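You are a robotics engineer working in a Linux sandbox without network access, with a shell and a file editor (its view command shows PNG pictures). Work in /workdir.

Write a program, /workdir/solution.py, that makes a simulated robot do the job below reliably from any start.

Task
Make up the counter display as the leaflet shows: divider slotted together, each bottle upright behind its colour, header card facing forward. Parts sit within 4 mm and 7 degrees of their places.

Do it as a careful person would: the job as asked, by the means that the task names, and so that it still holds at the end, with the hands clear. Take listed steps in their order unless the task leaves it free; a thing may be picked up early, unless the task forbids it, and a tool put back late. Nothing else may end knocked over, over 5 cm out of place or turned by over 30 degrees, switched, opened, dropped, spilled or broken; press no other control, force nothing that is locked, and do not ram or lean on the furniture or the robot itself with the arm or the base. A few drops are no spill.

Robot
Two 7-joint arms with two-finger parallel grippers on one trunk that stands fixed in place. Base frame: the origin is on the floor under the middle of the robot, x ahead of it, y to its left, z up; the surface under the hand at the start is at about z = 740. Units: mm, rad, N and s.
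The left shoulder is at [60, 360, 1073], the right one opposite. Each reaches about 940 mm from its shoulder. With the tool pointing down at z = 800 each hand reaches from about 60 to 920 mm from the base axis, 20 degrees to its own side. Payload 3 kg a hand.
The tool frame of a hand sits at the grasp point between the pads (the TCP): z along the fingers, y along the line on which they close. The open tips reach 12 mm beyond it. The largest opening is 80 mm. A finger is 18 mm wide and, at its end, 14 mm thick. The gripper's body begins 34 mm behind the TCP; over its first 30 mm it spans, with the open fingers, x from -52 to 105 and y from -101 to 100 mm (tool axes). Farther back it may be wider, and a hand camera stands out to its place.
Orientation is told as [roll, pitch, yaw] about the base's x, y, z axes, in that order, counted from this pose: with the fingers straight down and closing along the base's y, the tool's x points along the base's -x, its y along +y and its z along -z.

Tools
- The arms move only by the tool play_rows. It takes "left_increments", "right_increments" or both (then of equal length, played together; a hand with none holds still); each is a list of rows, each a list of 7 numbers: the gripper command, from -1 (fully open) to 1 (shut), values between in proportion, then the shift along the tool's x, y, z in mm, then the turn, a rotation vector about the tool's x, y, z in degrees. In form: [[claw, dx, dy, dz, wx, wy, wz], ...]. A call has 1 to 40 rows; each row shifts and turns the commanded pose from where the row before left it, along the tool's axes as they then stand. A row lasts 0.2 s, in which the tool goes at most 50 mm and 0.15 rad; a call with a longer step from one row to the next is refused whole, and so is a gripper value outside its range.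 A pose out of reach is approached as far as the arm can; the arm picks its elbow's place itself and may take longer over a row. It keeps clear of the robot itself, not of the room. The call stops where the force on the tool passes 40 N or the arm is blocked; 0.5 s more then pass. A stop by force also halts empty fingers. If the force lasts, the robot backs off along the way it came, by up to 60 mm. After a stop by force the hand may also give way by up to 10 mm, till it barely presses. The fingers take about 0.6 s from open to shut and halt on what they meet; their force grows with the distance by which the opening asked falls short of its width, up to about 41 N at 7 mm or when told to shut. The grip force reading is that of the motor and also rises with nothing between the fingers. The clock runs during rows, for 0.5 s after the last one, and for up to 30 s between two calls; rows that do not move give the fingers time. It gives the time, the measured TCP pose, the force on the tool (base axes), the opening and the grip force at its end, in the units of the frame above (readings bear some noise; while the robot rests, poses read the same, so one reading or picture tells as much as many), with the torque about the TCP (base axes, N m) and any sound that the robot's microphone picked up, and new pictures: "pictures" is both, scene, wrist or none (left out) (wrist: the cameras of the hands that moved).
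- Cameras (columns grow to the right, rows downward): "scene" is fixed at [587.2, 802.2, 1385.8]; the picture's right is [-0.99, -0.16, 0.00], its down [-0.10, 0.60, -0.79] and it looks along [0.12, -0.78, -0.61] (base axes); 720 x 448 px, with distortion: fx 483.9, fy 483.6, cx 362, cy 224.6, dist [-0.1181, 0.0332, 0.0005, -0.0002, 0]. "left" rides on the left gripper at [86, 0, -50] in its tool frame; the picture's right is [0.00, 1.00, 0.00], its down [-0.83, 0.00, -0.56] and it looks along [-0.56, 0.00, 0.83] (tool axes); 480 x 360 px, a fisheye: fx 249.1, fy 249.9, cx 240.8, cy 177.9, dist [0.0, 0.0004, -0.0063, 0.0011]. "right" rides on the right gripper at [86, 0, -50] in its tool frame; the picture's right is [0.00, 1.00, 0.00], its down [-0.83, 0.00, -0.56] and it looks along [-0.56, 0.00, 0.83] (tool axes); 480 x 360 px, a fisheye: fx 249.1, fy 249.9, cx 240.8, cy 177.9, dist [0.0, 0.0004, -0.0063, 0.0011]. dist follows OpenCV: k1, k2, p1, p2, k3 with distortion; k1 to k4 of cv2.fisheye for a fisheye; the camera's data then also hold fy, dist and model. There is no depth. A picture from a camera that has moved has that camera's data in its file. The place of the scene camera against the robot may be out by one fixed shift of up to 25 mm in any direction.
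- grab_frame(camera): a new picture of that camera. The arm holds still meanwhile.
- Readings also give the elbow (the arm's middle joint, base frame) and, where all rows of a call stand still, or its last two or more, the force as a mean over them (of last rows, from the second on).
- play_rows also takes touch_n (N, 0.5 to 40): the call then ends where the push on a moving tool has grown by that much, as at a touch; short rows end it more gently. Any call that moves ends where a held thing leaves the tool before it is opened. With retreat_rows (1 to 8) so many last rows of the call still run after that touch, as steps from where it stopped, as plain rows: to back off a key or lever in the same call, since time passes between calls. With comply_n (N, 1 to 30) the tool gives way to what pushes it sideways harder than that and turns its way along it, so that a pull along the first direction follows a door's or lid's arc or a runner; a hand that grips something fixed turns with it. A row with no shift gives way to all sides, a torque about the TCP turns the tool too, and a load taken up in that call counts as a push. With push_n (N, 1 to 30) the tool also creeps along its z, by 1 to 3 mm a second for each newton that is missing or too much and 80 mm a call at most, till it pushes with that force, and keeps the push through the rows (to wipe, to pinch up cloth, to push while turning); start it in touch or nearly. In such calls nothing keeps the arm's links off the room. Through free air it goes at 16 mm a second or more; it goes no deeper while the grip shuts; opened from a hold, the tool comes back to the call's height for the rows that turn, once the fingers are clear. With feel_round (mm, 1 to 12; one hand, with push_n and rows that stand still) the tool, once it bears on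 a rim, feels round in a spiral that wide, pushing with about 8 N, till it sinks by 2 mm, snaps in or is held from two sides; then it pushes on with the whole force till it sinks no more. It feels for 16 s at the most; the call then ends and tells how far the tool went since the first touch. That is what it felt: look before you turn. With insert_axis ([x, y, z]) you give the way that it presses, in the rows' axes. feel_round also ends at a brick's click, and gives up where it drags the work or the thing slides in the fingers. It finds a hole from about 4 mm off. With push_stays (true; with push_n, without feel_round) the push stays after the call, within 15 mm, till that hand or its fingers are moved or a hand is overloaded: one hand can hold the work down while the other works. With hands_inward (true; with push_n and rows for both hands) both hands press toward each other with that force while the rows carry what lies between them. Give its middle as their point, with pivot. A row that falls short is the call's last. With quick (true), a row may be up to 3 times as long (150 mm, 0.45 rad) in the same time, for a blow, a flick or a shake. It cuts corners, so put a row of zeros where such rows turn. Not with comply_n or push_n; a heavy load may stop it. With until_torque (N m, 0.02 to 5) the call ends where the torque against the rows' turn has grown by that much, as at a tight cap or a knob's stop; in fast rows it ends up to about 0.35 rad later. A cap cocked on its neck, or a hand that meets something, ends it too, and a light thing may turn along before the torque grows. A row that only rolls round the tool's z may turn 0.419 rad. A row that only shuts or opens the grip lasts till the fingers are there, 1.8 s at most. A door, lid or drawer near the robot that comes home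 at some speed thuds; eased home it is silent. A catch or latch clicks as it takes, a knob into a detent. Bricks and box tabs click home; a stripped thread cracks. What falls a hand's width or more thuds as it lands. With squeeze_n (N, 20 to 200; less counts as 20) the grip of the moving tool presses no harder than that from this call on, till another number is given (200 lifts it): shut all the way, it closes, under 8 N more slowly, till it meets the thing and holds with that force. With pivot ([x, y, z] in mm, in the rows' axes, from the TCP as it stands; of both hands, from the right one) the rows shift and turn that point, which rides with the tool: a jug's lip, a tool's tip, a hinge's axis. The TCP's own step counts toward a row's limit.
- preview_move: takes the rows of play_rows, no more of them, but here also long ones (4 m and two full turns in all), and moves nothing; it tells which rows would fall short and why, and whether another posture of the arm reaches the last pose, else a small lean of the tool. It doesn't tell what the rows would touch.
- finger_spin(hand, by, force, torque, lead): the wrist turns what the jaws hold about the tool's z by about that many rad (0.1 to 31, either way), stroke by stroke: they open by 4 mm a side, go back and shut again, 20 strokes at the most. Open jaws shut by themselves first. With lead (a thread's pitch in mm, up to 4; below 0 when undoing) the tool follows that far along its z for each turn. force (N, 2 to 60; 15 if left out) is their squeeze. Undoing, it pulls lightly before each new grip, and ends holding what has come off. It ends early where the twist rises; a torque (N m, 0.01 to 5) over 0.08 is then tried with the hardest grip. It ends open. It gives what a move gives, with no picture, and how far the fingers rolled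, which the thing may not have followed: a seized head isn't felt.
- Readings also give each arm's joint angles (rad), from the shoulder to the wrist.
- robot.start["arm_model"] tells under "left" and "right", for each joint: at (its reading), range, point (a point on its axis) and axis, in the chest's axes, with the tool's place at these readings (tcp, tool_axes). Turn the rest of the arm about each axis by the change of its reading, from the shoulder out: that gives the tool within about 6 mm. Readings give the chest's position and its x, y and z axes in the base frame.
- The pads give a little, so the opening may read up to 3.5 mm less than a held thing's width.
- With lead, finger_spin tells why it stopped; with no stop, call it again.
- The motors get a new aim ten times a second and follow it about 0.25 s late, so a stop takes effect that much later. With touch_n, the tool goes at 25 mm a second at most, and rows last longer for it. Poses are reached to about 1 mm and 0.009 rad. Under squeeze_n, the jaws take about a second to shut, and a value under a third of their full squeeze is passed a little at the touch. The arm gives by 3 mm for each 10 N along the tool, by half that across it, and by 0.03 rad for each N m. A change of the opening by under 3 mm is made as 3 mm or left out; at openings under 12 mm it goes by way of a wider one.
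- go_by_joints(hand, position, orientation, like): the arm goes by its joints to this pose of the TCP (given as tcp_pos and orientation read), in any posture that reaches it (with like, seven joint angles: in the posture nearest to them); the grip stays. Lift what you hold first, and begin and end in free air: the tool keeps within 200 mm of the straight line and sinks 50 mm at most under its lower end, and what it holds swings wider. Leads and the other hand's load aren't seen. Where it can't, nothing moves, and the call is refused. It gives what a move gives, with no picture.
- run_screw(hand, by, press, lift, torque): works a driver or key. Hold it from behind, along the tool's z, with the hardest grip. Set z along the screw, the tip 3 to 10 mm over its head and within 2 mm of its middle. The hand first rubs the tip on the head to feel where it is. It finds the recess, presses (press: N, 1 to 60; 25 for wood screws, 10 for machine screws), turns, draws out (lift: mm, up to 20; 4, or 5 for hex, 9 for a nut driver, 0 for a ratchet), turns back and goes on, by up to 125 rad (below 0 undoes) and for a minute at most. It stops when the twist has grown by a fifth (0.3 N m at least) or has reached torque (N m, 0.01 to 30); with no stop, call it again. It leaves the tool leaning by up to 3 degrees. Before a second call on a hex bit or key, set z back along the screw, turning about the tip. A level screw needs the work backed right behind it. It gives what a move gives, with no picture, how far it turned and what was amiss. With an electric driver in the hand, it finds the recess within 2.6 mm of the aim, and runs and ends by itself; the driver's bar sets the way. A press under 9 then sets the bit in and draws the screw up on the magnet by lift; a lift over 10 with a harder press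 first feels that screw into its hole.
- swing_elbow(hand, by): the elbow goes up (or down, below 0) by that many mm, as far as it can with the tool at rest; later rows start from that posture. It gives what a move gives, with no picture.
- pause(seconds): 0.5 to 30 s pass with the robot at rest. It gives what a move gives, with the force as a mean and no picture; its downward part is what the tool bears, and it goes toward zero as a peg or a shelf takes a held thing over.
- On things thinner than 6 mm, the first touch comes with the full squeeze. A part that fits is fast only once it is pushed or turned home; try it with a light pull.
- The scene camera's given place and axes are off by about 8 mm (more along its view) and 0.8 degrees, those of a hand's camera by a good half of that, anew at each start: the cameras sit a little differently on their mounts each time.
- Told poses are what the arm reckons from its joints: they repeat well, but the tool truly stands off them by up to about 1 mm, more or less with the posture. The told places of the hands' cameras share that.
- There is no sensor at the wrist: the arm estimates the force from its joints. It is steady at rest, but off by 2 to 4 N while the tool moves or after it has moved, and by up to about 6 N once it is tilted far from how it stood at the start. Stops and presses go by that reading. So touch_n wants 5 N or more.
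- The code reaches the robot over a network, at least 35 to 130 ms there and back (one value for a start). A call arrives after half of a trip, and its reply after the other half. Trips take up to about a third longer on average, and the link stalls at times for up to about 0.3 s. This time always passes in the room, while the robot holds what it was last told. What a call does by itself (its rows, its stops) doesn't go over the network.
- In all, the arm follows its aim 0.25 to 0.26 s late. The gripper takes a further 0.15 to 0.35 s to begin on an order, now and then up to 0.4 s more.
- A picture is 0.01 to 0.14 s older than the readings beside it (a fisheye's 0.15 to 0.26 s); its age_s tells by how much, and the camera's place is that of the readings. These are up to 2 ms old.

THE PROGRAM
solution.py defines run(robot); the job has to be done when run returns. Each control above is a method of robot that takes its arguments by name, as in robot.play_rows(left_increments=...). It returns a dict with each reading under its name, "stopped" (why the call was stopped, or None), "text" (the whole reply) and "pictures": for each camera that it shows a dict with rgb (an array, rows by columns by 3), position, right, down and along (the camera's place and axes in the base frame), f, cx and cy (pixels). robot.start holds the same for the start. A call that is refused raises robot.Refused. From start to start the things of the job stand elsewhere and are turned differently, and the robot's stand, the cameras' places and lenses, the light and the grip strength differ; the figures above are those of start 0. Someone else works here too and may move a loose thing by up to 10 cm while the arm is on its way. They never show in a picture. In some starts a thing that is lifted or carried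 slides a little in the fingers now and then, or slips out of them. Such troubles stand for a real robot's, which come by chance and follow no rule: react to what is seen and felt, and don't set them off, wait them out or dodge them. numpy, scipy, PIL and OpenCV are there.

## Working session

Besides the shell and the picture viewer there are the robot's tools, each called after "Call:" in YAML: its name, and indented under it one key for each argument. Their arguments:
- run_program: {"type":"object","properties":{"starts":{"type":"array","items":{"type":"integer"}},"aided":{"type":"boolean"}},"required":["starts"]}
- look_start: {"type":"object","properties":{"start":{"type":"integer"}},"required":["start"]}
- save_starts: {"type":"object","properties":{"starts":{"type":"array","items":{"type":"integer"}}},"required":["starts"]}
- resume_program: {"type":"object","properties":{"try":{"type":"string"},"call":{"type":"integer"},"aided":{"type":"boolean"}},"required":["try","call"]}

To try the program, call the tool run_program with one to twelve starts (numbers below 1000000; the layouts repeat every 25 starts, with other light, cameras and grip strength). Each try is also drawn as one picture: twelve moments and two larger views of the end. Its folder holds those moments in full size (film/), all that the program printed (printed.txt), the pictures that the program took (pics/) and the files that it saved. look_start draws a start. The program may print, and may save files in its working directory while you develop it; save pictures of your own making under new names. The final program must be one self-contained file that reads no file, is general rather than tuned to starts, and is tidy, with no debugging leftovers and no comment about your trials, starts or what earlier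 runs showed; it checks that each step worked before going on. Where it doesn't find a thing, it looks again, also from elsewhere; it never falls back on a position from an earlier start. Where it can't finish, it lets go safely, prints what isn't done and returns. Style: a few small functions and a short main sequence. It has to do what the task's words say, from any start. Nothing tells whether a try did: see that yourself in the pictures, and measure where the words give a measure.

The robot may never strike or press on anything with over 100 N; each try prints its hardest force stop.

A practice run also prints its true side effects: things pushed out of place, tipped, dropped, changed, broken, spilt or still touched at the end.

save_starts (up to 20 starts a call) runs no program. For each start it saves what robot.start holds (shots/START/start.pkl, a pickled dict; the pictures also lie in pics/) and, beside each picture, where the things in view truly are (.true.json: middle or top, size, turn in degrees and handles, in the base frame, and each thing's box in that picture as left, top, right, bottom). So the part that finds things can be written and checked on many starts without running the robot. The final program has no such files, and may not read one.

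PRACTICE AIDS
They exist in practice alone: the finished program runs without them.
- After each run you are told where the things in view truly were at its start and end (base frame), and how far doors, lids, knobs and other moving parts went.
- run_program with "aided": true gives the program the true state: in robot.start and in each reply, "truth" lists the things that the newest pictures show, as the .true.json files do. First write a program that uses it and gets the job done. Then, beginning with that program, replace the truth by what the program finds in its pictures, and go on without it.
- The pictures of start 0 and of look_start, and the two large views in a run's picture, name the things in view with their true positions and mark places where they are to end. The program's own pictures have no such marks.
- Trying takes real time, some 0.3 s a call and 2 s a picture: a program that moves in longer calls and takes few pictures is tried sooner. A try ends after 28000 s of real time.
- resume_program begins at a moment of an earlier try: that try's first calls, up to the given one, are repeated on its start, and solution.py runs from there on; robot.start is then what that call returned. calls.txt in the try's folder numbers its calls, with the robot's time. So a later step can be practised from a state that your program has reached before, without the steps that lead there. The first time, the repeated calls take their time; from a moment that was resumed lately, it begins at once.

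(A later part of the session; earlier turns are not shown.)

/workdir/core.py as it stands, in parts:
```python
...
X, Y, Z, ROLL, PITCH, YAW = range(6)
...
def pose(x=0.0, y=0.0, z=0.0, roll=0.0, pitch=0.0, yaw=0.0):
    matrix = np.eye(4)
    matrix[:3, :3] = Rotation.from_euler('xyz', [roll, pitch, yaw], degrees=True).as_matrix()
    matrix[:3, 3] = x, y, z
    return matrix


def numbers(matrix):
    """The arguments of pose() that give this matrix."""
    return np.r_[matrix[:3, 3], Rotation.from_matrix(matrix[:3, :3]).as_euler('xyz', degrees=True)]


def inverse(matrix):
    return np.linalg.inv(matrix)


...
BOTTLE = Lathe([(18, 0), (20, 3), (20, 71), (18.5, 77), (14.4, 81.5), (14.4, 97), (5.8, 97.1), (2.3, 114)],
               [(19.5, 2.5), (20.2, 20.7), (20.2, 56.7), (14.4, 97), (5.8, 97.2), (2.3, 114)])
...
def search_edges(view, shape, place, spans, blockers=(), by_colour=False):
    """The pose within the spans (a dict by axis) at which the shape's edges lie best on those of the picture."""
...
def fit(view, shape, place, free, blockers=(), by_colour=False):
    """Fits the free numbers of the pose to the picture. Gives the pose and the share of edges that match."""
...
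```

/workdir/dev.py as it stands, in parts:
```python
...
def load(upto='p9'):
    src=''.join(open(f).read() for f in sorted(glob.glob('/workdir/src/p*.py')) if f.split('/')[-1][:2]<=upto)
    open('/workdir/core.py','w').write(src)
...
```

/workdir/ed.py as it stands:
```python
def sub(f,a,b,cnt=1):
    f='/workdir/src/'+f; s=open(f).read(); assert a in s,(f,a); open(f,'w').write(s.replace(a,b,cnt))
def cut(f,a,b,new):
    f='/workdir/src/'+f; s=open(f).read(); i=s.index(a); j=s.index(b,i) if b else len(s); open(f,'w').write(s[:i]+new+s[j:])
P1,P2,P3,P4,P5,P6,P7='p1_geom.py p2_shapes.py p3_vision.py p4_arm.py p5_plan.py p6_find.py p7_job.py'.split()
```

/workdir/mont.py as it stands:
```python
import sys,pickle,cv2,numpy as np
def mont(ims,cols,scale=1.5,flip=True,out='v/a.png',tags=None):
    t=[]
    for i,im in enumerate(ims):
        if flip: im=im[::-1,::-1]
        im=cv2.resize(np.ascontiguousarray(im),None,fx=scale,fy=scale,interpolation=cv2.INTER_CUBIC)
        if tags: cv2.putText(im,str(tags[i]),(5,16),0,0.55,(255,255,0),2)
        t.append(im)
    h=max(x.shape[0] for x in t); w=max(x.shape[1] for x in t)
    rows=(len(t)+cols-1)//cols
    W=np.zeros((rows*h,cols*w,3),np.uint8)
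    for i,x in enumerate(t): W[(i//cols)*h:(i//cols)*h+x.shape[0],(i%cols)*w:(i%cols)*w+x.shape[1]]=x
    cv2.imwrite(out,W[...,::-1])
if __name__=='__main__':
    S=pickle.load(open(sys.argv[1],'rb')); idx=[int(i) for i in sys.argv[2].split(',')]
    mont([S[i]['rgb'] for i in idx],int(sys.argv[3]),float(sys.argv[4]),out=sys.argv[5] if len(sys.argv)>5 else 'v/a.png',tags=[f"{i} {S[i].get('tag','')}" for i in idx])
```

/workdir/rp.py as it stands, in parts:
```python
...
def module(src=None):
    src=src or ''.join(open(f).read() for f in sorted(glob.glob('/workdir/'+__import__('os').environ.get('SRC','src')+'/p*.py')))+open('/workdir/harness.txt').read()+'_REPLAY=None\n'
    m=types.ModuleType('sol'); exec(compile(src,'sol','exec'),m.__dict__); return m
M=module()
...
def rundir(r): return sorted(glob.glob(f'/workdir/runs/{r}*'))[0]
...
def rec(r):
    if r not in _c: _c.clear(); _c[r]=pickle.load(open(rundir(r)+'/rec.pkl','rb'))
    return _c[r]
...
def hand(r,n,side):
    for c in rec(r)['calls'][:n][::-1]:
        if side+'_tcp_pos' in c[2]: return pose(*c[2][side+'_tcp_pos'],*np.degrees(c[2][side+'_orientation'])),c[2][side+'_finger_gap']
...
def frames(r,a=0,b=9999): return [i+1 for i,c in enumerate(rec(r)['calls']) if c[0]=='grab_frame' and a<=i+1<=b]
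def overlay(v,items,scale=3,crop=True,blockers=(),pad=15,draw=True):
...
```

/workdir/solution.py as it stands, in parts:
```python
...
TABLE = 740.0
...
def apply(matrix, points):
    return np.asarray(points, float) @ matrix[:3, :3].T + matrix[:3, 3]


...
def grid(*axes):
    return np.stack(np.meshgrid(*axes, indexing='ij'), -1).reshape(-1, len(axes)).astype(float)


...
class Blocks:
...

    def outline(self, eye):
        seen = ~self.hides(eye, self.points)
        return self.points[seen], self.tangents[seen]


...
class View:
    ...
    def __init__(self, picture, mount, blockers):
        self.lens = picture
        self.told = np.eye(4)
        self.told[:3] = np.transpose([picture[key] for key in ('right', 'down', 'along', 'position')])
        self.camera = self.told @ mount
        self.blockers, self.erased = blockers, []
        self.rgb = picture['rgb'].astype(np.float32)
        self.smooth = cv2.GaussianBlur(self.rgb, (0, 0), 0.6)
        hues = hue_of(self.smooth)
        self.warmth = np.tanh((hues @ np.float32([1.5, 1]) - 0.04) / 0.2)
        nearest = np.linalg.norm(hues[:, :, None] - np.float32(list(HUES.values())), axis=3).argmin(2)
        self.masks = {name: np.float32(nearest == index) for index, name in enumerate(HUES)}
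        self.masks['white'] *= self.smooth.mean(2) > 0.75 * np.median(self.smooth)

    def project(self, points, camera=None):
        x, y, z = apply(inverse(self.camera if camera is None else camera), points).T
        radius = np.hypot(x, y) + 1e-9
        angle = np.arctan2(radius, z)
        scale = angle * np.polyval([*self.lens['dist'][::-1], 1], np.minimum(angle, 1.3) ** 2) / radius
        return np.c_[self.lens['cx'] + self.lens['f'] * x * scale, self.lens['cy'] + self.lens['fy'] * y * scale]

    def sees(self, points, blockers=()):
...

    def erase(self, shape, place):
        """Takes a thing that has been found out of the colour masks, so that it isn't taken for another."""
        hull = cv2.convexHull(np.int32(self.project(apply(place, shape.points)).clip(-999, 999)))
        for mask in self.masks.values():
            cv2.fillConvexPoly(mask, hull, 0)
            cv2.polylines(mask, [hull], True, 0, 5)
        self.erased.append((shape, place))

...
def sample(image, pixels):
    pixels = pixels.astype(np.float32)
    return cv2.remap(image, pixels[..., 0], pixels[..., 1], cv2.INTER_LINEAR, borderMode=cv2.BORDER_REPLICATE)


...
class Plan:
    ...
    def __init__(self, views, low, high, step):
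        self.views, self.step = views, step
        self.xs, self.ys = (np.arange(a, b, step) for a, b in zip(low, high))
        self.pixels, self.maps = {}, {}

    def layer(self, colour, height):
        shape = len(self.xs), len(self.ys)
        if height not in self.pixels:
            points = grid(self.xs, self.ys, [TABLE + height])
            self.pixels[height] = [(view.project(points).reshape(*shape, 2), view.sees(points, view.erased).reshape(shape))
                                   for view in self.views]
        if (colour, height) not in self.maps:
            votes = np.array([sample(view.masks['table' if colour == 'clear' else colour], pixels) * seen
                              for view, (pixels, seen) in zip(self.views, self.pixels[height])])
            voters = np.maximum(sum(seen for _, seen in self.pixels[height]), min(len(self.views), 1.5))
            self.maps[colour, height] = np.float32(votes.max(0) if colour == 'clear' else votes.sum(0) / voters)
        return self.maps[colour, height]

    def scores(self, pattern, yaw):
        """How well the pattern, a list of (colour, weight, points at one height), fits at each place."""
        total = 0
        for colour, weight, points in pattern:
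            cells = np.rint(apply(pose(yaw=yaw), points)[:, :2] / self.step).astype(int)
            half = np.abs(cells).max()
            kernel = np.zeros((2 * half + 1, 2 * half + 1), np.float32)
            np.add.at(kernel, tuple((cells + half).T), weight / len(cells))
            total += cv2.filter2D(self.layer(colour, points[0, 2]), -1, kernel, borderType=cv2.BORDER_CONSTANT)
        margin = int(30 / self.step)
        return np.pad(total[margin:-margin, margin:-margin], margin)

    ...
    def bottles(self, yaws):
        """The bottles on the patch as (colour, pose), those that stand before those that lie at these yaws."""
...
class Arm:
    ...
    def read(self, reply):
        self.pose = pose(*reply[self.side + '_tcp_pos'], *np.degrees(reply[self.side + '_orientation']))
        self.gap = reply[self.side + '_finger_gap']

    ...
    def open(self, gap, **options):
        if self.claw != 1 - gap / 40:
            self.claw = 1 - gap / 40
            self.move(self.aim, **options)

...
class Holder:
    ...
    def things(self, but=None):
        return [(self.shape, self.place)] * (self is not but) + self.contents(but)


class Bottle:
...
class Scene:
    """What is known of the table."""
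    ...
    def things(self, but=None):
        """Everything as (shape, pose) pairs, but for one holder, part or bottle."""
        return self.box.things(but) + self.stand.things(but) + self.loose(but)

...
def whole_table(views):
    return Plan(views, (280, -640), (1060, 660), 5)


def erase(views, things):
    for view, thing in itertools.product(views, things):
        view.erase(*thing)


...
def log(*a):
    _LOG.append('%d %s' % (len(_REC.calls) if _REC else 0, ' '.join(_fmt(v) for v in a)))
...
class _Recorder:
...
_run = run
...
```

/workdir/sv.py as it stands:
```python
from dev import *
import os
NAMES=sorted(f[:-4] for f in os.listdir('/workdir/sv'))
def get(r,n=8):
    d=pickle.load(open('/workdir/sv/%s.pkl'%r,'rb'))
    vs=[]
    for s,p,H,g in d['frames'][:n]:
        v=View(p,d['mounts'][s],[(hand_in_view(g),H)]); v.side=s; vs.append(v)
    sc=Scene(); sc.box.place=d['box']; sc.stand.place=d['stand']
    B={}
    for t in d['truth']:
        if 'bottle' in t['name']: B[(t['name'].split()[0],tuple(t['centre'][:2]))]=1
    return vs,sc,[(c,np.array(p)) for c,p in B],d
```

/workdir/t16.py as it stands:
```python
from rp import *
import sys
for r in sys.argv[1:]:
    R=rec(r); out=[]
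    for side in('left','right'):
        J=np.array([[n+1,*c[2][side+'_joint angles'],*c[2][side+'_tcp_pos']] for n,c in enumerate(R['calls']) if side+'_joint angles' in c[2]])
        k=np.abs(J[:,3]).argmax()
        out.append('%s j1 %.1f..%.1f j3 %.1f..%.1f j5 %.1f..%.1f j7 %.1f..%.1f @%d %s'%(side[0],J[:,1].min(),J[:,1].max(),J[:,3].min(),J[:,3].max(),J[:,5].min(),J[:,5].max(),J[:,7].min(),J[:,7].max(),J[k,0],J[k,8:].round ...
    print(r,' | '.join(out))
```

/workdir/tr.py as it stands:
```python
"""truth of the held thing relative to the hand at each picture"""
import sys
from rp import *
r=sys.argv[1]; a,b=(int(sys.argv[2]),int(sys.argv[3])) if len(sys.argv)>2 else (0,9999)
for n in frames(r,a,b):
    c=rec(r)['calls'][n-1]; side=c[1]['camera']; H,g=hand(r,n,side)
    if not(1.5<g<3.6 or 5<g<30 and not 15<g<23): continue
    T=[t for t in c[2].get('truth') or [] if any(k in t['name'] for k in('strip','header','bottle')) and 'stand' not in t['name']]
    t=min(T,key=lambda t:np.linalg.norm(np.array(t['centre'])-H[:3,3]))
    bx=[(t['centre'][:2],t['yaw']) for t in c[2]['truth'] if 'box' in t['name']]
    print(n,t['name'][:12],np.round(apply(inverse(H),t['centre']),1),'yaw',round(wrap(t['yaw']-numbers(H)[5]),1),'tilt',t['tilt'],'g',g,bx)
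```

```bash
cd /workdir; python t16.py 022_start3 022_start7; for r in 022_start3 022_start7; do ./lg $r 60 | grep -v -e confirm -e '  seen' -e '  bottle' -e find_card -e 'bottle grip' -e tilt| cut -c1-150; done
```

```text
022_start3 l j1 -0.4..0.6 j3 -0.2..0.5 j5 -0.3..0.1 j7 -3.3..1.7 @689 [610.  38. 990.] | r j1 -0.4..1.0 j3 -0.6..0.6 j5 -0.5..0.6 j7 -2.3..1.5 @368 [560. 139. 967.]
022_start7 l j1 -0.4..0.6 j3 -0.3..0.4 j5 -0.3..0.1 j7 -3.1..1.7 @95 [640. 138. 990.] | r j1 -0.4..0.9 j3 -0.5..0.7 j5 -0.6..0.6 j7 -3.1..1.6 @403 [630.  63. 991.]
74 sight [0.96 0.92 0.93 0.95 0.98 0.95 0.96 0.96] 8
74 sight [0.73 0.80 0.86 0.74 0.70 0.91 0.95 0.64] 3
74 mount [-2.7 -0.5 -2.2 0.4 0.2 0.6] box [619.8 121.0 740.0 0.0 0.0 101.1] 7.62 0.39
78 search stand [690.9 329.7 -86.9] 0.84
78 plan 30.00 [0.0 -10.0] 0.00
108 labels [15.5 2.6 -0.44 1.5 15.5 26.5 -12.2 -22.3]
108 (pink white orange blue)
129 search stand [691.5 330.2 -86.8] 0.88
151 from side [1.4 -1.3 0.0 0.0 0.0 -0.2] 0.97 [-56.2 0.0 -47.0 0.0 -0.1 0.0] [-58.2 0.0 -46.2 0.0 0.6 0.0] 0.90
154 card_in_hand [-56.2 -0.5 -47.0 0.0 -0.1 -0.5] 0.70
158 seated [4.7 -0.3 0.3 -0.0 0.1 0.1]
197 from side [1.1 -1.5 0.0 0.0 0.0 -0.6] 0.97 [-21.2 0.0 -47.2 0.0 0.1 0.0] [-22.1 0.0 -46.6 0.0 0.5 0.0] 0.94
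200 corner -0.80 0.65 -0.67 0.50
200 card_in_hand [-22.0 0.9 -47.2 -0.0 0.1 -1.1] 0.62
200 long [0.7 1.1 0.0 0.0 0.0 0.6] 0.61
204 seated [1.7 -0.2 -0.3 -0.3 0.1 -0.1]
234 from side [1.3 -1.0 0.0 0.0 0.0 -0.6] 0.98 [-21.2 0.0 -47.2 0.0 -0.0 0.0] [-22.5 0.0 -45.4 0.0 0.7 -0.0] 0.93
237 corner -0.60 0.69 -0.66 0.54
237 card_in_hand [-21.8 0.1 -47.2 0.0 -0.0 -0.8] 0.61
237 long [0.2 0.8 0.0 0.0 0.0 0.3] 0.64
241 seated [2.0 1.1 -0.1 0.3 -0.1 0.1]
271 from side [1.6 -1.2 0.0 0.0 0.0 -0.5] 0.98 [-21.0 0.0 -47.5 0.0 0.0 0.0] [-22.1 0.0 -46.9 0.0 0.5 0.0] 0.95
274 corner -0.70 0.71 -0.70 0.54
274 card_in_hand [-21.7 -0.0 -47.5 -0.0 0.0 -0.5] 0.62
274 long [0.8 0.5 0.0 0.0 0.0 0.9] 0.70
278 seated [2.0 -0.0 0.3 0.1 0.1 0.1]
320 bottle_in_hand [-3.0 -1.3 -93.5 -0.0 0.0 0.0] 0.71 [-0.3 -0.5 0.1 -0.7 0.4 0.0] 0.86
323 bottle_in_hand [-3.3 -1.1 -93.5 0.0 0.0 0.0] 0.64 [-0.2 -0.8 -0.1 -0.7 0.4 -0.0] 0.82
325 seated [-0.4 -1.1 0.2 0.1 0.0 0.1]
345 bottle_in_hand [-2.1 -0.7 -93.5 0.0 0.0 -0.0] 0.68 [-0.8 0.2 0.5 0.1 0.7 0.0] 0.78
348 bottle_in_hand [-2.3 -0.7 -93.5 0.0 0.0 -0.0] 0.70 [-0.5 0.1 0.2 0.1 0.7 -0.0] 0.73
350 seated [-0.5 0.1 0.2 0.2 0.2 0.2]
370 bottle_in_hand [0.9 -1.9 -93.5 -0.0 0.0 -0.0] 0.31 [-0.6 -0.6 -0.2 -0.5 0.7 -0.0] 0.32
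373 bottle_in_hand [1.3 -2.4 -93.5 -0.0 0.0 -0.0] 0.24 [-0.9 -0.6 0.9 -0.4 -0.0 0.0] 0.32
374 seated [-0.6 -0.5 66.7 -0.1 0.3 0.0]
375 set down [730.1 -92.7 833.5 0.0 0.0 153.6]
379 SETBACK a bottle doesn't go in
411 bottle_in_hand [-1.9 -1.0 -93.5 0.0 0.0 0.0] 0.72 [-0.9 0.0 0.5 -0.0 0.3 -0.0] 0.77
414 bottle_in_hand [-1.6 -1.0 -93.5 0.0 0.0 0.0] 0.64 [-1.3 -0.1 1.1 -0.1 0.4 -0.0] 0.80
416 seated [-0.8 -0.1 -0.8 0.1 0.0 0.2]
434   r [649.9 37.1 967.5 0.0 0.0 176.4] e [-23.8 56.8 -3.3 0.1 0.1 -28.8] g 0.00 F (-1.10 -1.90 -1.50) stopped in row 25 (right hand): the held thing
434 SETBACK something slipped out of the right hand
466 bottle_in_hand [-2.8 -1.2 -93.5 0.0 0.0 0.0] 0.69 [-0.3 -0.2 -0.5 -0.1 0.7 -0.0] 0.77
469 bottle_in_hand [-3.1 -0.3 -93.5 -0.0 0.0 0.0] 0.75 [-0.1 -0.1 -0.8 -0.1 0.8 -0.0] 0.77
471 seated [-0.9 -0.8 0.2 -0.2 0.0 0.2]
507   r [653.8 101.4 967.5 0.0 0.0 176.3] e [118.2 262.9 -124.3 0.2 0.2 -127.1] g 0.00 F (-0.50 -0.70 -0.10) stopped in row 5 (right hand): the held t
507 SETBACK something slipped out of the right hand
539 bottle_in_hand [-3.2 -1.0 -93.5 0.0 0.0 0.0] 0.58 [-0.8 -0.4 0.8 -0.4 0.7 -0.0] 0.72
542 bottle_in_hand [-5.0 -1.2 -93.5 0.0 0.0 0.0] 0.63 [0.3 -0.2 0.1 -0.1 -0.4 0.0] 0.63
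544 seated [-0.4 -0.2 -0.3 0.1 0.1 0.3]
564 bottle_in_hand [-1.9 -0.9 -93.5 -0.0 0.0 0.0] 0.78 [-0.3 -0.5 0.4 -0.5 0.1 0.0] 0.86
567 bottle_in_hand [-1.3 -1.0 -93.5 -0.0 0.0 -0.0] 0.61 [-0.9 -0.2 0.9 -0.3 0.3 -0.0] 0.75
569 seated [-0.6 0.6 -0.3 -0.0 0.0 0.0]
589 bottle_in_hand [-1.7 -1.1 -93.5 -0.0 0.0 0.0] 0.67 [-0.6 -0.3 -0.1 -0.3 0.7 -0.0] 0.75
592 bottle_in_hand [-1.7 -0.9 -93.5 -0.0 0.0 0.0] 0.71 [-0.6 -0.3 0.2 -0.2 0.5 -0.0] 0.77
594 seated [-0.5 0.4 -0.1 0.1 0.0 -0.1]
612   r [683.9 67.0 967.5 0.0 0.0 176.3] e [135.1 377.2 -47.9 0.0 0.2 -157.9] g 0.00 F (0.50 -1.60 -0.40) stopped in row 7 (right hand): the held thin
612 SETBACK something slipped out of the right hand
644 bottle_in_hand [-1.7 -1.0 -93.5 -0.0 0.0 0.0] 0.62 [-0.6 -0.8 0.6 -0.7 0.0 0.0] 0.71
647 bottle_in_hand [-1.9 -1.1 -93.5 -0.0 0.0 -0.0] 0.60 [-1.0 -0.6 0.6 -0.5 0.4 -0.0] 0.78
649 seated [0.5 0.3 -0.3 0.3 -0.2 -0.0]
678 from side [0.9 -0.3 0.0 0.0 0.0 0.2] 0.97 [41.5 0.0 -154.5 0.0 -0.4 0.0] [41.7 0.0 -154.0 0.0 -0.4 -0.0] 0.97
681 card_in_hand [41.5 -0.1 -154.5 0.0 -0.4 -0.7] 0.56
685 seated [-1.1 -0.3 0.9 0.2 0.0 -0.1]
695 cpu 89.63
74 sight [0.96 0.95 0.94 0.96 0.94 0.95 0.96 0.97] 8
74 sight [0.81 0.70 0.68 0.76 0.83 0.73 0.84 0.84] 4
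74 mount [-0.8 1.3 2.8 -0.2 -0.1 0.1] box [757.9 185.8 740.0 0.0 0.0 166.9] 7.64 0.24
78 search stand [617.5 412.6 -88.1] 0.79
78 plan 0.00 [-150.0 -90.0] 0.00
104 labels [16.6 2.9 -0.18 1.3 13.6 25.5 -13.6 -22.0]
104 (pink white orange blue)
126 search stand [617.1 412.5 -87.7] 0.88
148 from side [-2.2 0.1 0.0 0.0 0.0 0.2] 0.97 [-56.4 0.0 -47.2 0.0 -0.3 0.0] [-58.9 0.0 -44.7 0.0 0.2 0.0] 0.88
151 card_in_hand [-58.9 -1.2 -44.7 -0.0 0.2 -0.1] 0.85
155 seated [3.9 0.6 2.1 0.2 0.3 -0.1]
194 from side [-0.8 1.2 0.0 0.0 0.0 0.1] 0.97 [-21.3 0.0 -47.3 0.0 0.0 0.0] [-22.1 0.0 -45.2 -0.0 1.3 0.0] 0.87
197 corner -1.20 0.78 -0.53 0.60
197 card_in_hand [-23.3 0.4 -45.2 0.0 1.3 0.1] 0.75
197 long [0.2 0.1 0.0 0.0 0.0 0.1] 0.83
201 seated [1.8 0.7 2.4 0.0 0.2 0.0]
231 from side [-1.7 1.2 0.0 0.0 0.0 0.4] 0.98 [-20.4 0.0 -47.3 0.0 -0.3 0.0] [-22.0 -0.0 -45.3 -0.0 0.2 0.0] 0.89
234 corner -0.70 0.71 -0.52 0.60
234 card_in_hand [-21.1 0.6 -47.3 -0.0 -0.3 0.1] 0.88
234 long [-0.2 0.2 0.0 0.0 0.0 0.1] 0.89
238 seated [2.6 0.3 0.3 0.2 -0.0 0.1]
261   l [618.4 391.3 825.1 0.1 0.0 -87.6] e [0.3 -0.4 -0.1 0.0 0.2 0.0] g 0.00 F (0.60 0.70 -0.40) stopped in row 3 (left hand): the held thing left t
261 SETBACK something slipped out of the left hand
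284 from side [-0.8 1.6 0.0 0.0 0.0 -0.1] 0.95 [-20.9 0.0 -46.2 0.0 0.2 0.0] [-21.5 0.0 -43.8 0.0 1.8 -0.0] 0.82
287 corner -0.40 0.75 -0.56 0.58
287 card_in_hand [-21.9 -0.0 -43.8 0.0 1.8 0.0] 0.88
287 long [0.0 0.2 0.0 0.0 0.0 0.1] 0.77
290 seated [2.0 -0.5 3.0 -0.1 -0.1 -0.2]
347 bottle_in_hand [-2.9 -0.9 -93.5 -0.0 0.0 0.0] 0.77 [-0.6 -0.2 0.2 -0.2 0.6 -0.0] 0.86
350 bottle_in_hand [-2.9 -0.6 -93.5 0.0 0.0 0.0] 0.57 [-0.9 -0.3 0.8 -0.2 0.6 -0.0] 0.72
352 seated [0.9 0.1 0.3 0.2 -0.2 -0.0]
390 bottle_in_hand [-2.0 -1.1 -93.5 0.0 0.0 -0.0] 0.54 [-0.7 -0.3 2.0 -0.3 -0.7 0.0] 0.70
393 bottle_in_hand [-3.6 -0.7 -93.5 0.0 0.0 -0.0] 0.60 [0.9 -0.0 0.7 0.0 -1.4 0.0] 0.60
395 seated [-0.3 0.6 -0.2 0.1 -0.2 0.1]
433 bottle_in_hand [-1.0 -1.5 -93.5 -0.0 0.0 -0.0] 0.64 [-0.9 -0.4 -0.2 -0.5 1.0 -0.0] 0.72
436 bottle_in_hand [-1.2 -1.2 -93.5 -0.0 0.0 -0.0] 0.61 [-1.3 -0.3 -0.5 -0.3 1.5 -0.0] 0.70
438 seated [-0.8 -0.0 -0.7 0.0 -0.1 0.0]
476 bottle_in_hand [-2.1 -1.0 -93.5 -0.0 0.0 0.0] 0.59 [-1.1 -0.5 0.7 -0.4 0.5 -0.0] 0.78
479 bottle_in_hand [-2.5 -0.5 -93.5 -0.0 0.0 0.0] 0.62 [-1.1 -0.5 0.8 -0.5 0.7 -0.0] 0.81
481 seated [-0.5 -0.1 -0.2 -0.0 0.1 -0.1]
535 bottle_in_hand [-4.0 -1.4 -93.5 -0.0 0.0 -0.0] 0.55 [-0.5 -0.4 1.3 -0.4 -0.6 0.0] 0.60
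538 bottle_in_hand [-3.9 -1.5 -93.5 -0.0 0.0 -0.0] 0.53 [-0.4 -0.5 0.5 -0.5 0.3 -0.0] 0.58
540 seated [-0.5 -0.7 0.3 -0.0 0.2 -0.1]
577 set down [820.1 -175.0 834.9 0.0 10.0 -166.4]
596 bottle_in_hand [-1.9 -1.2 -93.5 0.0 0.0 0.0] 0.70 [-0.7 -0.5 1.0 -0.5 0.3 -0.0] 0.85
599 bottle_in_hand [-1.6 -1.1 -93.5 -0.0 0.0 0.0] 0.48 [-1.2 -0.3 1.3 -0.2 0.7 -0.0] 0.70
601 seated [0.1 0.3 -0.4 0.0 -0.1 0.3]
637   r [685.7 95.2 967.5 0.0 0.0 -149.5] e [31.8 130.3 -116.7 0.2 0.3 -70.7] g 0.00 F (1.20 -1.30 -0.20) stopped in row 19 (right hand): the held thi
637 SETBACK something slipped out of the right hand
669 bottle_in_hand [-2.2 -1.1 -93.5 0.0 0.0 -0.0] 0.64 [-0.8 -0.2 0.8 -0.0 0.2 -0.0] 0.73
672 bottle_in_hand [-2.7 -0.3 -93.5 0.0 0.0 0.0] 0.76 [-0.3 -0.1 -0.1 -0.0 0.6 -0.0] 0.79
674 seated [-0.1 -0.9 0.3 -0.2 0.0 0.2]
698 SETBACK no blue bottle is in sight
714 SETBACK no blue bottle is in sight
730 SETBACK no blue bottle is in sight
746 SETBACK no blue bottle is in sight
762 SETBACK no blue bottle is in sight
778 SETBACK no blue bottle is in sight
778 STOPPED no blue bottle is in sight
780 cpu 161.49
```

```bash
cd /workdir && ls runs/022_start7 | head -20; cat replay.py; ./lg 022_start7 674 715 | cut -c1-120; python rp.py 022_start7 680-700 2 1.5
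```

```text
calls.txt
film
film.png
log.txt
pics
printed.txt
rec.pkl
solution.py
"""python replay.py run [from to] : runs the current code over a recording"""
import sys,time
from rp import *
r=sys.argv[1]; old=rec(r)
M._REC=M._Recorder(None,old,len(old['calls']))
try: M._run(M._REC)
except M._End: pass
except BaseException as e:
    import traceback; M._LOG.append('%d '%len(M._REC.calls)+traceback.format_exc()[-300:])
a,b=(int(sys.argv[2]),int(sys.argv[3])) if len(sys.argv)>3 else (0,9999)
for l in M._LOG:
    if a<=int(l.split()[0])<=b and l.split()[1] not in ('l','r','snap'): print(l[:170])
674 seated [-0.1 -0.9 0.3 -0.2 0.0 0.2]
680 confirm box [613.4 87.2 165.4] moved [0.0 -0.1 0.0] 0.97
680   bottle pink [684.8 96.4] 0.57 0.75
698   seen purple [630.0 -180.0]  1.58
698   seen white [890.0 -3.0] 270 1.19
698   seen white [895.2 -630.1] 75 1.17
698   seen white [910.0 208.0] 90 1.15
698   seen white [985.1 -99.8] 165 1.14
698   seen white [900.0 58.0] 90 1.11
698   seen white [898.0 -555.0] 0 1.09
698 SETBACK no blue bottle is in sight
714   seen purple [625.0 -180.0]  1.55
714   seen white [972.0 -90.0] 180 1.23
714   seen white [895.2 -630.1] 75 1.20
714   seen white [890.0 7.0] 270 1.17
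714   seen white [898.0 -555.0] 0 1.13
714   seen white [900.0 53.0] 90 1.10
714   seen white [905.2 219.9] 75 1.08
714 SETBACK no blue bottle is in sight
```

View /workdir/v/a.png

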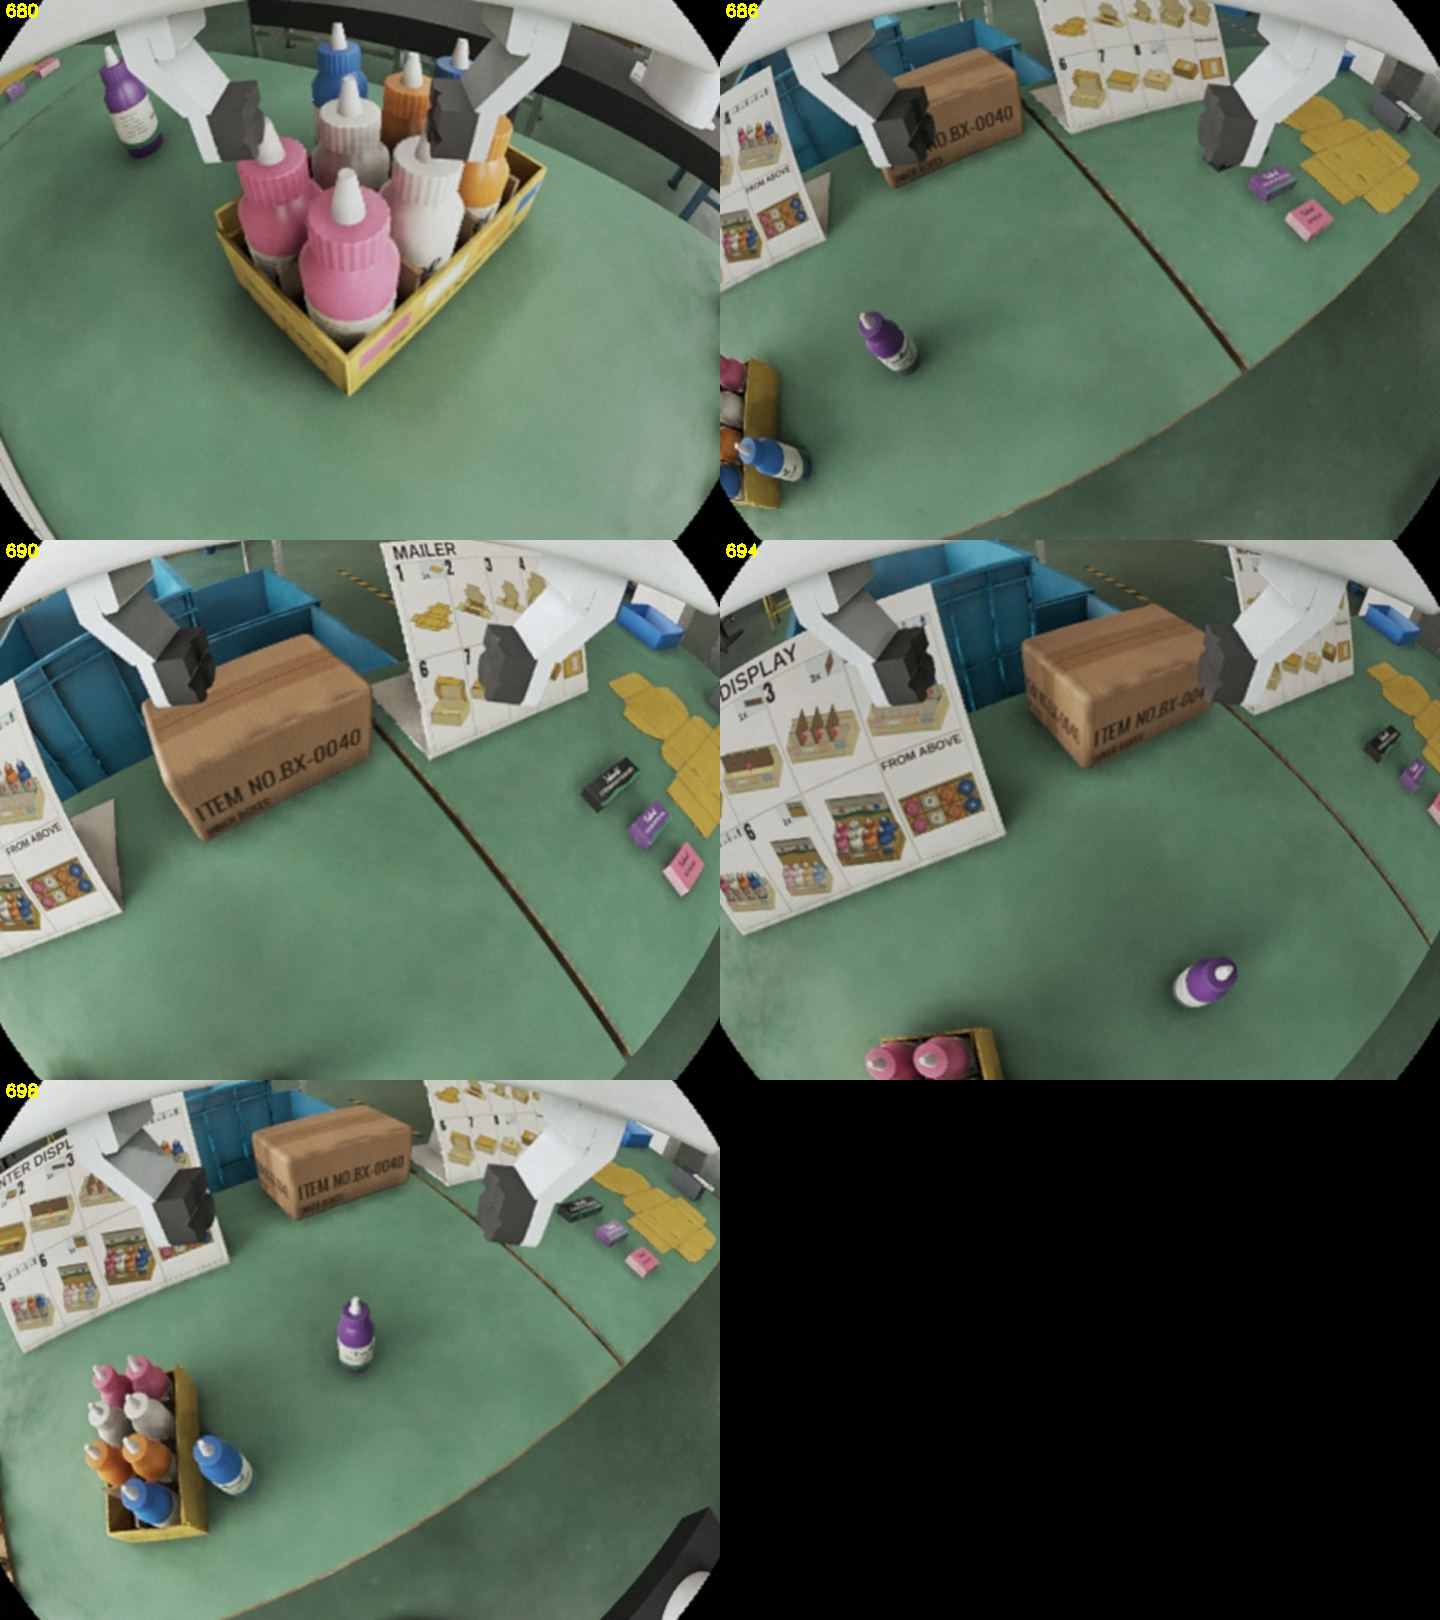

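```bash
cd /workdir && cat >> rp.py <<'E'
def state(r,n):
    """(left,right,scene) of the run's own program after n calls, recast into the current code's classes"""
    src=open(rundir(r)+'/solution.py').read(); m=module(src); old=rec(r); got={}
    f=m.make_up_display
    def g(l,rr,sc): got['s']=l,rr,sc; f(l,rr,sc)
    m.make_up_display=g; m._REC=m._Recorder(None,old,n)
    try: m._run(m._REC)
    except m._End: pass
    l,rr,o=got['s']; sc=Scene()
    for a,b in((sc.box,o.box),(sc.stand,o.stand)): a.place,a.home,a.settled,a.parts=b.place,b.home,b.settled,b.parts
    sc.bottles=[Bottle(b.colour,b.place) for b in o.bottles]; sc.labels,sc.spots,sc.fixtures=o.labels,o.spots,o.fixtures
    return sc
E
python - <<'E'
from ed import *
sub(P3,"self.blockers, self.erased = blockers, []","self.blockers = blockers")
sub(P3,'''        self.masks['white'] *= self.smooth.mean(2) > 0.75 * np.median(self.smooth)
''','''        self.masks['white'] *= self.smooth.mean(2) > 0.75 * np.median(self.smooth)
        self.unexplained = np.ones_like(self.warmth)
''')
cut(P3,"    def erase(self","    def outline",'''    def erase(self, shape, place):
        """Leaves a thing that has been found out of later searches, so that it isn't taken for another."""
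        hull = cv2.convexHull(np.int32(self.project(apply(place, shape.points)).clip(-999, 999)))
        cv2.fillConvexPoly(self.unexplained, hull, 0)
        cv2.polylines(self.unexplained, [hull], True, 0, 5)

''')
cut(P3,"        shape = len(self.xs), len(self.ys)","    def scores",'''        if height not in self.pixels:
            points = grid(self.xs, self.ys, [TABLE + height])
            self.pixels[height] = [view.project(points).reshape(len(self.xs), -1, 2) for view in self.views]
            self.voices[height] = np.array([sample(view.unexplained, pixels) * view.sees(points).reshape(len(self.xs), -1)
                                            for view, pixels in zip(self.views, self.pixels[height])])
        if (colour, height) not in self.maps:
            voices = self.voices[height]
            votes = voices * [sample(view.masks['table' if colour == 'clear' else colour], pixels)
                              for view, pixels in zip(self.views, self.pixels[height])]
            self.maps[colour, height] = (np.maximum(votes.max(0), 0.7 - voices.sum(0)) if colour == 'clear' else
                                         votes.sum(0) / np.maximum(voices.sum(0), min(len(self.views), 1.5)))
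        return self.maps[colour, height]

''')
sub(P3,"self.pixels, self.maps = {}, {}","self.pixels, self.voices, self.maps = {}, {}, {}")
E
cat > t17.py <<'E'
from rp import *
import os
r='022_start7'
if not os.path.exists('st7.pkl'):
    sc=state(r,682); pickle.dump((sc.box.place,sc.box.parts,sc.stand.place,sc.stand.parts),open('st7.pkl','wb'))
sc=Scene(); sc.box.place,sc.box.parts,sc.stand.place,sc.stand.parts=pickle.load(open('st7.pkl','rb'))
M.log=lambda *a:print(*a)
for a in (683,699,715):
    vs=[view(r,n) for n in frames(r,a,a+15)]
    erase(vs,sc.box.things()+sc.stand.things())
    whole_table(vs).bottles(range(0,360,15)); print()
E
python t17.py; python t14.py
```

```text
  seen purple [ 630. -180.]  1.571305274963379
  seen white [890.  -3.] 270 1.1916171312332153
  seen white [ 975.06 -545.25] 195 1.1776654720306396
  seen white [910. 208.] 90 1.1508989334106445
  seen white [985.06 -99.75] 165 1.1347445249557495
  seen white [ 895.25 -544.94] 285 1.1118282079696655
  seen white [900.  78.] 90 1.1059842109680176

  seen purple [ 625. -185.]  1.5490692853927612
  seen white [972. -90.] 180 1.2243810892105103
  seen white [ 895.25 -630.06] 75 1.2007908821105957
  seen white [900.   2.] 270 1.1678764820098877
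  seen white [815.31 450.31] 225 1.1487369537353516
  seen white [ 898. -555.] 0 1.1343790292739868
  seen white [900.  53.] 90 1.102628469467163
  seen white [905.25 219.94] 75 1.0827256441116333

  seen purple [ 625. -180.]  1.578680396080017
  seen white [ 895.25 -635.06] 75 1.2073251008987427
  seen white [970.06 -99.75] 165 1.1965304613113403
  seen white [760. 452.] 270 1.1958013772964478
  seen white [890. -92.] 90 1.1275932788848877
  seen white [323.  55.] 0 1.1261284351348877
  seen white [ 903. -560.] 0 1.1145679950714111
  seen white [694.75 555.06] 255 1.1134519577026367
  seen white [449.36 206.5 ] 150 1.100932240486145
  seen white [900.  53.] 90 1.0955919027328491
  seen white [989.36 348.5 ] 210 1.0924171209335327

start0 9 7 9 9 0 2s 0 [(0, [-160.0, -20.0, -30.0]), (0, [-160.0, -20.0, -30.0])] [0.1, 0.2, 0.3] 9s
start1 9 6 9 9 0 2s 0 [(0, [-160.0, -20.0, 0.0]), (0, [-160.0, -20.0, 0.0])] [0.1, 0.1] 9s
start13 9 6 9 8 0 2s 173 [(0, [-50.0, 30.0, 60.0]), (0, [-50.0, 30.0, 60.0])] [] 11s
start6 9 8 9 10 0 2s 0 [(2, [-70.0, -70.0, -60.0]), (2, [-70.0, -70.0, -60.0])] [0.3, 0.2, 0.2] 24s
start16 9 10 9 7 0 2s 0 [(0, [0.0, 0.0, 0.0]), (0, [0.0, 0.0, 0.0])] [0.1] 4s
start18 9 9 9 9 0 2s 171 [(0, [-100.0, -10.0, 0.0]), (0, [-100.0, -10.0, 0.0])] [0.1, 0.3, 0.3] 6s
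start24 9 5 9 5 0 2s 396 [(0, [-60.0, 20.0, 45.0]), (0, [-60.0, 20.0, 45.0])] [] 6s
start3 9 7 9 5 0 2s 528 [(0, [0.0, -10.0, 30.0]), (0, [0.0, -10.0, 30.0])] [] 4s
start5 9 9 9 9 0 2s 0 [(0, [-110.0, 50.0, 0.0]), (0, [-110.0, 50.0, 0.0])] [0.3] 5s
start9 9 4 9 11 0 2s 0 [(35, [-80.0, -40.0, -45.0]), (35, [-80.0, -40.0, -45.0])] [0.1, 10.4] 51s
```

```bash
cd /workdir && python tr.py 022_start3 300 470 | cut -c1-90; python tr.py 022_start7 340 700 | cut -c1-90; python - <<'E'
from rp import *
ims=[]
for n,h in((348,(-2.3,-0.7)),(370,(0.9,-1.9)),(373,(1.3,-2.4))):
    v=view('022_start3',n); ims.append(overlay(v,[(BOTTLE,v.hand@pose(*h,-93.5))],3,pad=30))
mont(ims,3,1,True,'v/a.png')
E
```

```text
320 orange displ [ -1.6  -0.1 -36.4] yaw -125.1 tilt 1 g 27.7 [([619.0, 100.0], 131.0)]
323 orange displ [ -1.2  -0.4 -37.1] yaw -125.6 tilt 1 g 27.7 [([619.0, 100.0], 131.0)]
345 white displa [ -0.8   0.1 -36.3] yaw -123.7 tilt 0 g 27.7 [([619.0, 100.0], 131.0)]
348 white displa [  0.   -0.3 -37.1] yaw -123.7 tilt 0 g 27.7 [([619.0, 100.0], 131.0)]
370 blue display [-10.1  -2.5 -44.6] yaw -179.1 tilt 10 g 27.3 [([618.0, 100.0], 131.0)]
373 blue display [ -9.8  -3.3 -44.3] yaw -179.1 tilt 10 g 27.3 [([618.0, 100.0], 131.0)]
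411 blue display [ -0.5  -0.4 -35.9] yaw -46.0 tilt 0 g 28.1 [([618.0, 100.0], 131.0)]
414 blue display [ -0.7  -0.  -35.9] yaw -46.1 tilt 0 g 28.1 [([618.0, 100.0], 131.0)]
466 pink display [ -0.7   0.  -36.4] yaw 8.9 tilt 0 g 27.1 [([618.0, 100.0], 131.0)]
469 pink display [ -1.5   0.3 -36.7] yaw 8.9 tilt 0 g 27.1 [([618.0, 100.0], 131.0)]
347 orange displ [ -1.   -0.4 -36.7] yaw -139.4 tilt 0 g 27.8 [([613.0, 86.0], 166.0)]
350 orange displ [ -1.8  -0.3 -36.3] yaw -139.4 tilt 0 g 27.8 [([613.0, 86.0], 166.0)]
390 white displa [ -0.4  -0.8 -36.5] yaw -132.2 tilt 1 g 27.8 [([613.0, 86.0], 166.0)]
393 white displa [ -0.7   0.1 -36.1] yaw -132.2 tilt 1 g 27.8 [([613.0, 86.0], 166.0)]
433 blue display [ -0.2  -0.5 -35.2] yaw -90.5 tilt 1 g 26.7 [([613.0, 86.0], 166.0)]
436 blue display [ -1.5  -0.9 -35.6] yaw -90.5 tilt 1 g 26.7 [([613.0, 86.0], 166.0)]
476 pink display [ -0.7  -0.9 -35.5] yaw 41.0 tilt 1 g 27.8 [([613.0, 86.0], 166.0)]
479 pink display [ -1.4  -0.7 -36.6] yaw 40.5 tilt 1 g 27.8 [([613.0, 86.0], 166.0)]
535 white displa [ -2.   -0.3 -36.8] yaw -128.4 tilt 1 g 27.8 [([613.0, 86.0], 166.0)]
538 white displa [ -1.8  -0.4 -36.5] yaw -128.4 tilt 1 g 27.8 [([613.0, 86.0], 166.0)]
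596 orange displ [ -0.2  -0.4 -36.5] yaw -117.2 tilt 0 g 27.8 [([613.0, 86.0], 166.0)]
599 orange displ [ -0.9  -0.9 -35.5] yaw -117.7 tilt 0 g 27.8 [([613.0, 86.0], 166.0)]
669 pink display [ -0.6  -0.4 -36.8] yaw 32.8 tilt 0 g 27.5 [([613.0, 86.0], 166.0)]
672 pink display [ -1.1  -0.3 -36.8] yaw 32.8 tilt 0 g 27.5 [([613.0, 86.0], 166.0)]
```

```bash
cd /workdir && cat > t18.py <<'E'
from rp import *
import sys,time
for r in sys.argv[1:]:
    ns=[int(l.split()[0]) for l in open(rundir(r)+'/log.txt') if 'bottle_in_hand' in l]
    out=[]
    for n in ns:
        v=view(r,n); H=v.hand; ih=pose(z=-93.5)
        q0=fit(v,BOTTLE,search_edges(v,BOTTLE,H@ih,{X:3,Y:2}),(X,Y))[1]
        res=[fit(v,BOTTLE,search_edges(v,BOTTLE,H@pose(pitch=p)@ih,{X:5,Y:3,Z:10}),(X,Y,Z,ROLL,PITCH)) for p in range(-16,17,4)]
        p,q=max(res,key=lambda x:x[1]); d=numbers(inverse(H)@p)
        out.append('%d:%.2f/%.2f z%.0f p%.0f'%(n,q0,q,d[2]+93.5,d[4]))
    print(r,'  '.join(out))
E
time python t18.py 022_start3 022_start7 021_start9
```

```text
022_start3 320:0.70/0.87 z0 p0  323:0.67/0.83 z0 p0  345:0.72/0.78 z0 p1  348:0.65/0.71 z0 p1  370:0.31/0.43 z-5 p-13  373:0.27/0.47 z-2 p-15  411:0.61/0.77 z1 p0  414:0.68/0.80 z1 p0  466:0.70/0.76 z-0 p1  469:0.72/0.76 z-0 p1  539:0.54/0.74 z1 p1  542:0.50/0.69 z1 p1  564:0.74/0.85 z0 p0  567:0.64/0.72 z1 p0  589:0.67/0.74 z-0 p1  592:0.69/0.75 z1 p1  644:0.63/0.70 z0 p3  647:0.60/0.79 z1 p0
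022_start7 347:0.80/0.85 z0 p1  350:0.56/0.72 z1 p1  390:0.59/0.75 z1 p0  393:0.52/0.72 z2 p0  433:0.66/0.71 z-0 p1  436:0.58/0.71 z1 p-4  476:0.58/0.80 z1 p1  479:0.54/0.79 z1 p1  535:0.56/0.71 z1 p0  538:0.47/0.68 z0 p1  596:0.67/0.86 z1 p0  599:0.50/0.70 z1 p1  669:0.70/0.74 z1 p0  672:0.73/0.79 z0 p1
021_start9 365:0.58/0.82 z3 p0  368:0.55/0.75 z3 p0  410:0.45/0.64 z-2 p2  413:0.50/0.71 z-2 p3  435:0.60/0.67 z-2 p1  438:0.61/0.71 z-2 p2  480:0.68/0.70 z-1 p1  483:0.53/0.73 z-2 p2
real	0m10.969s
user	0m20.982s
sys	0m0.260s
```

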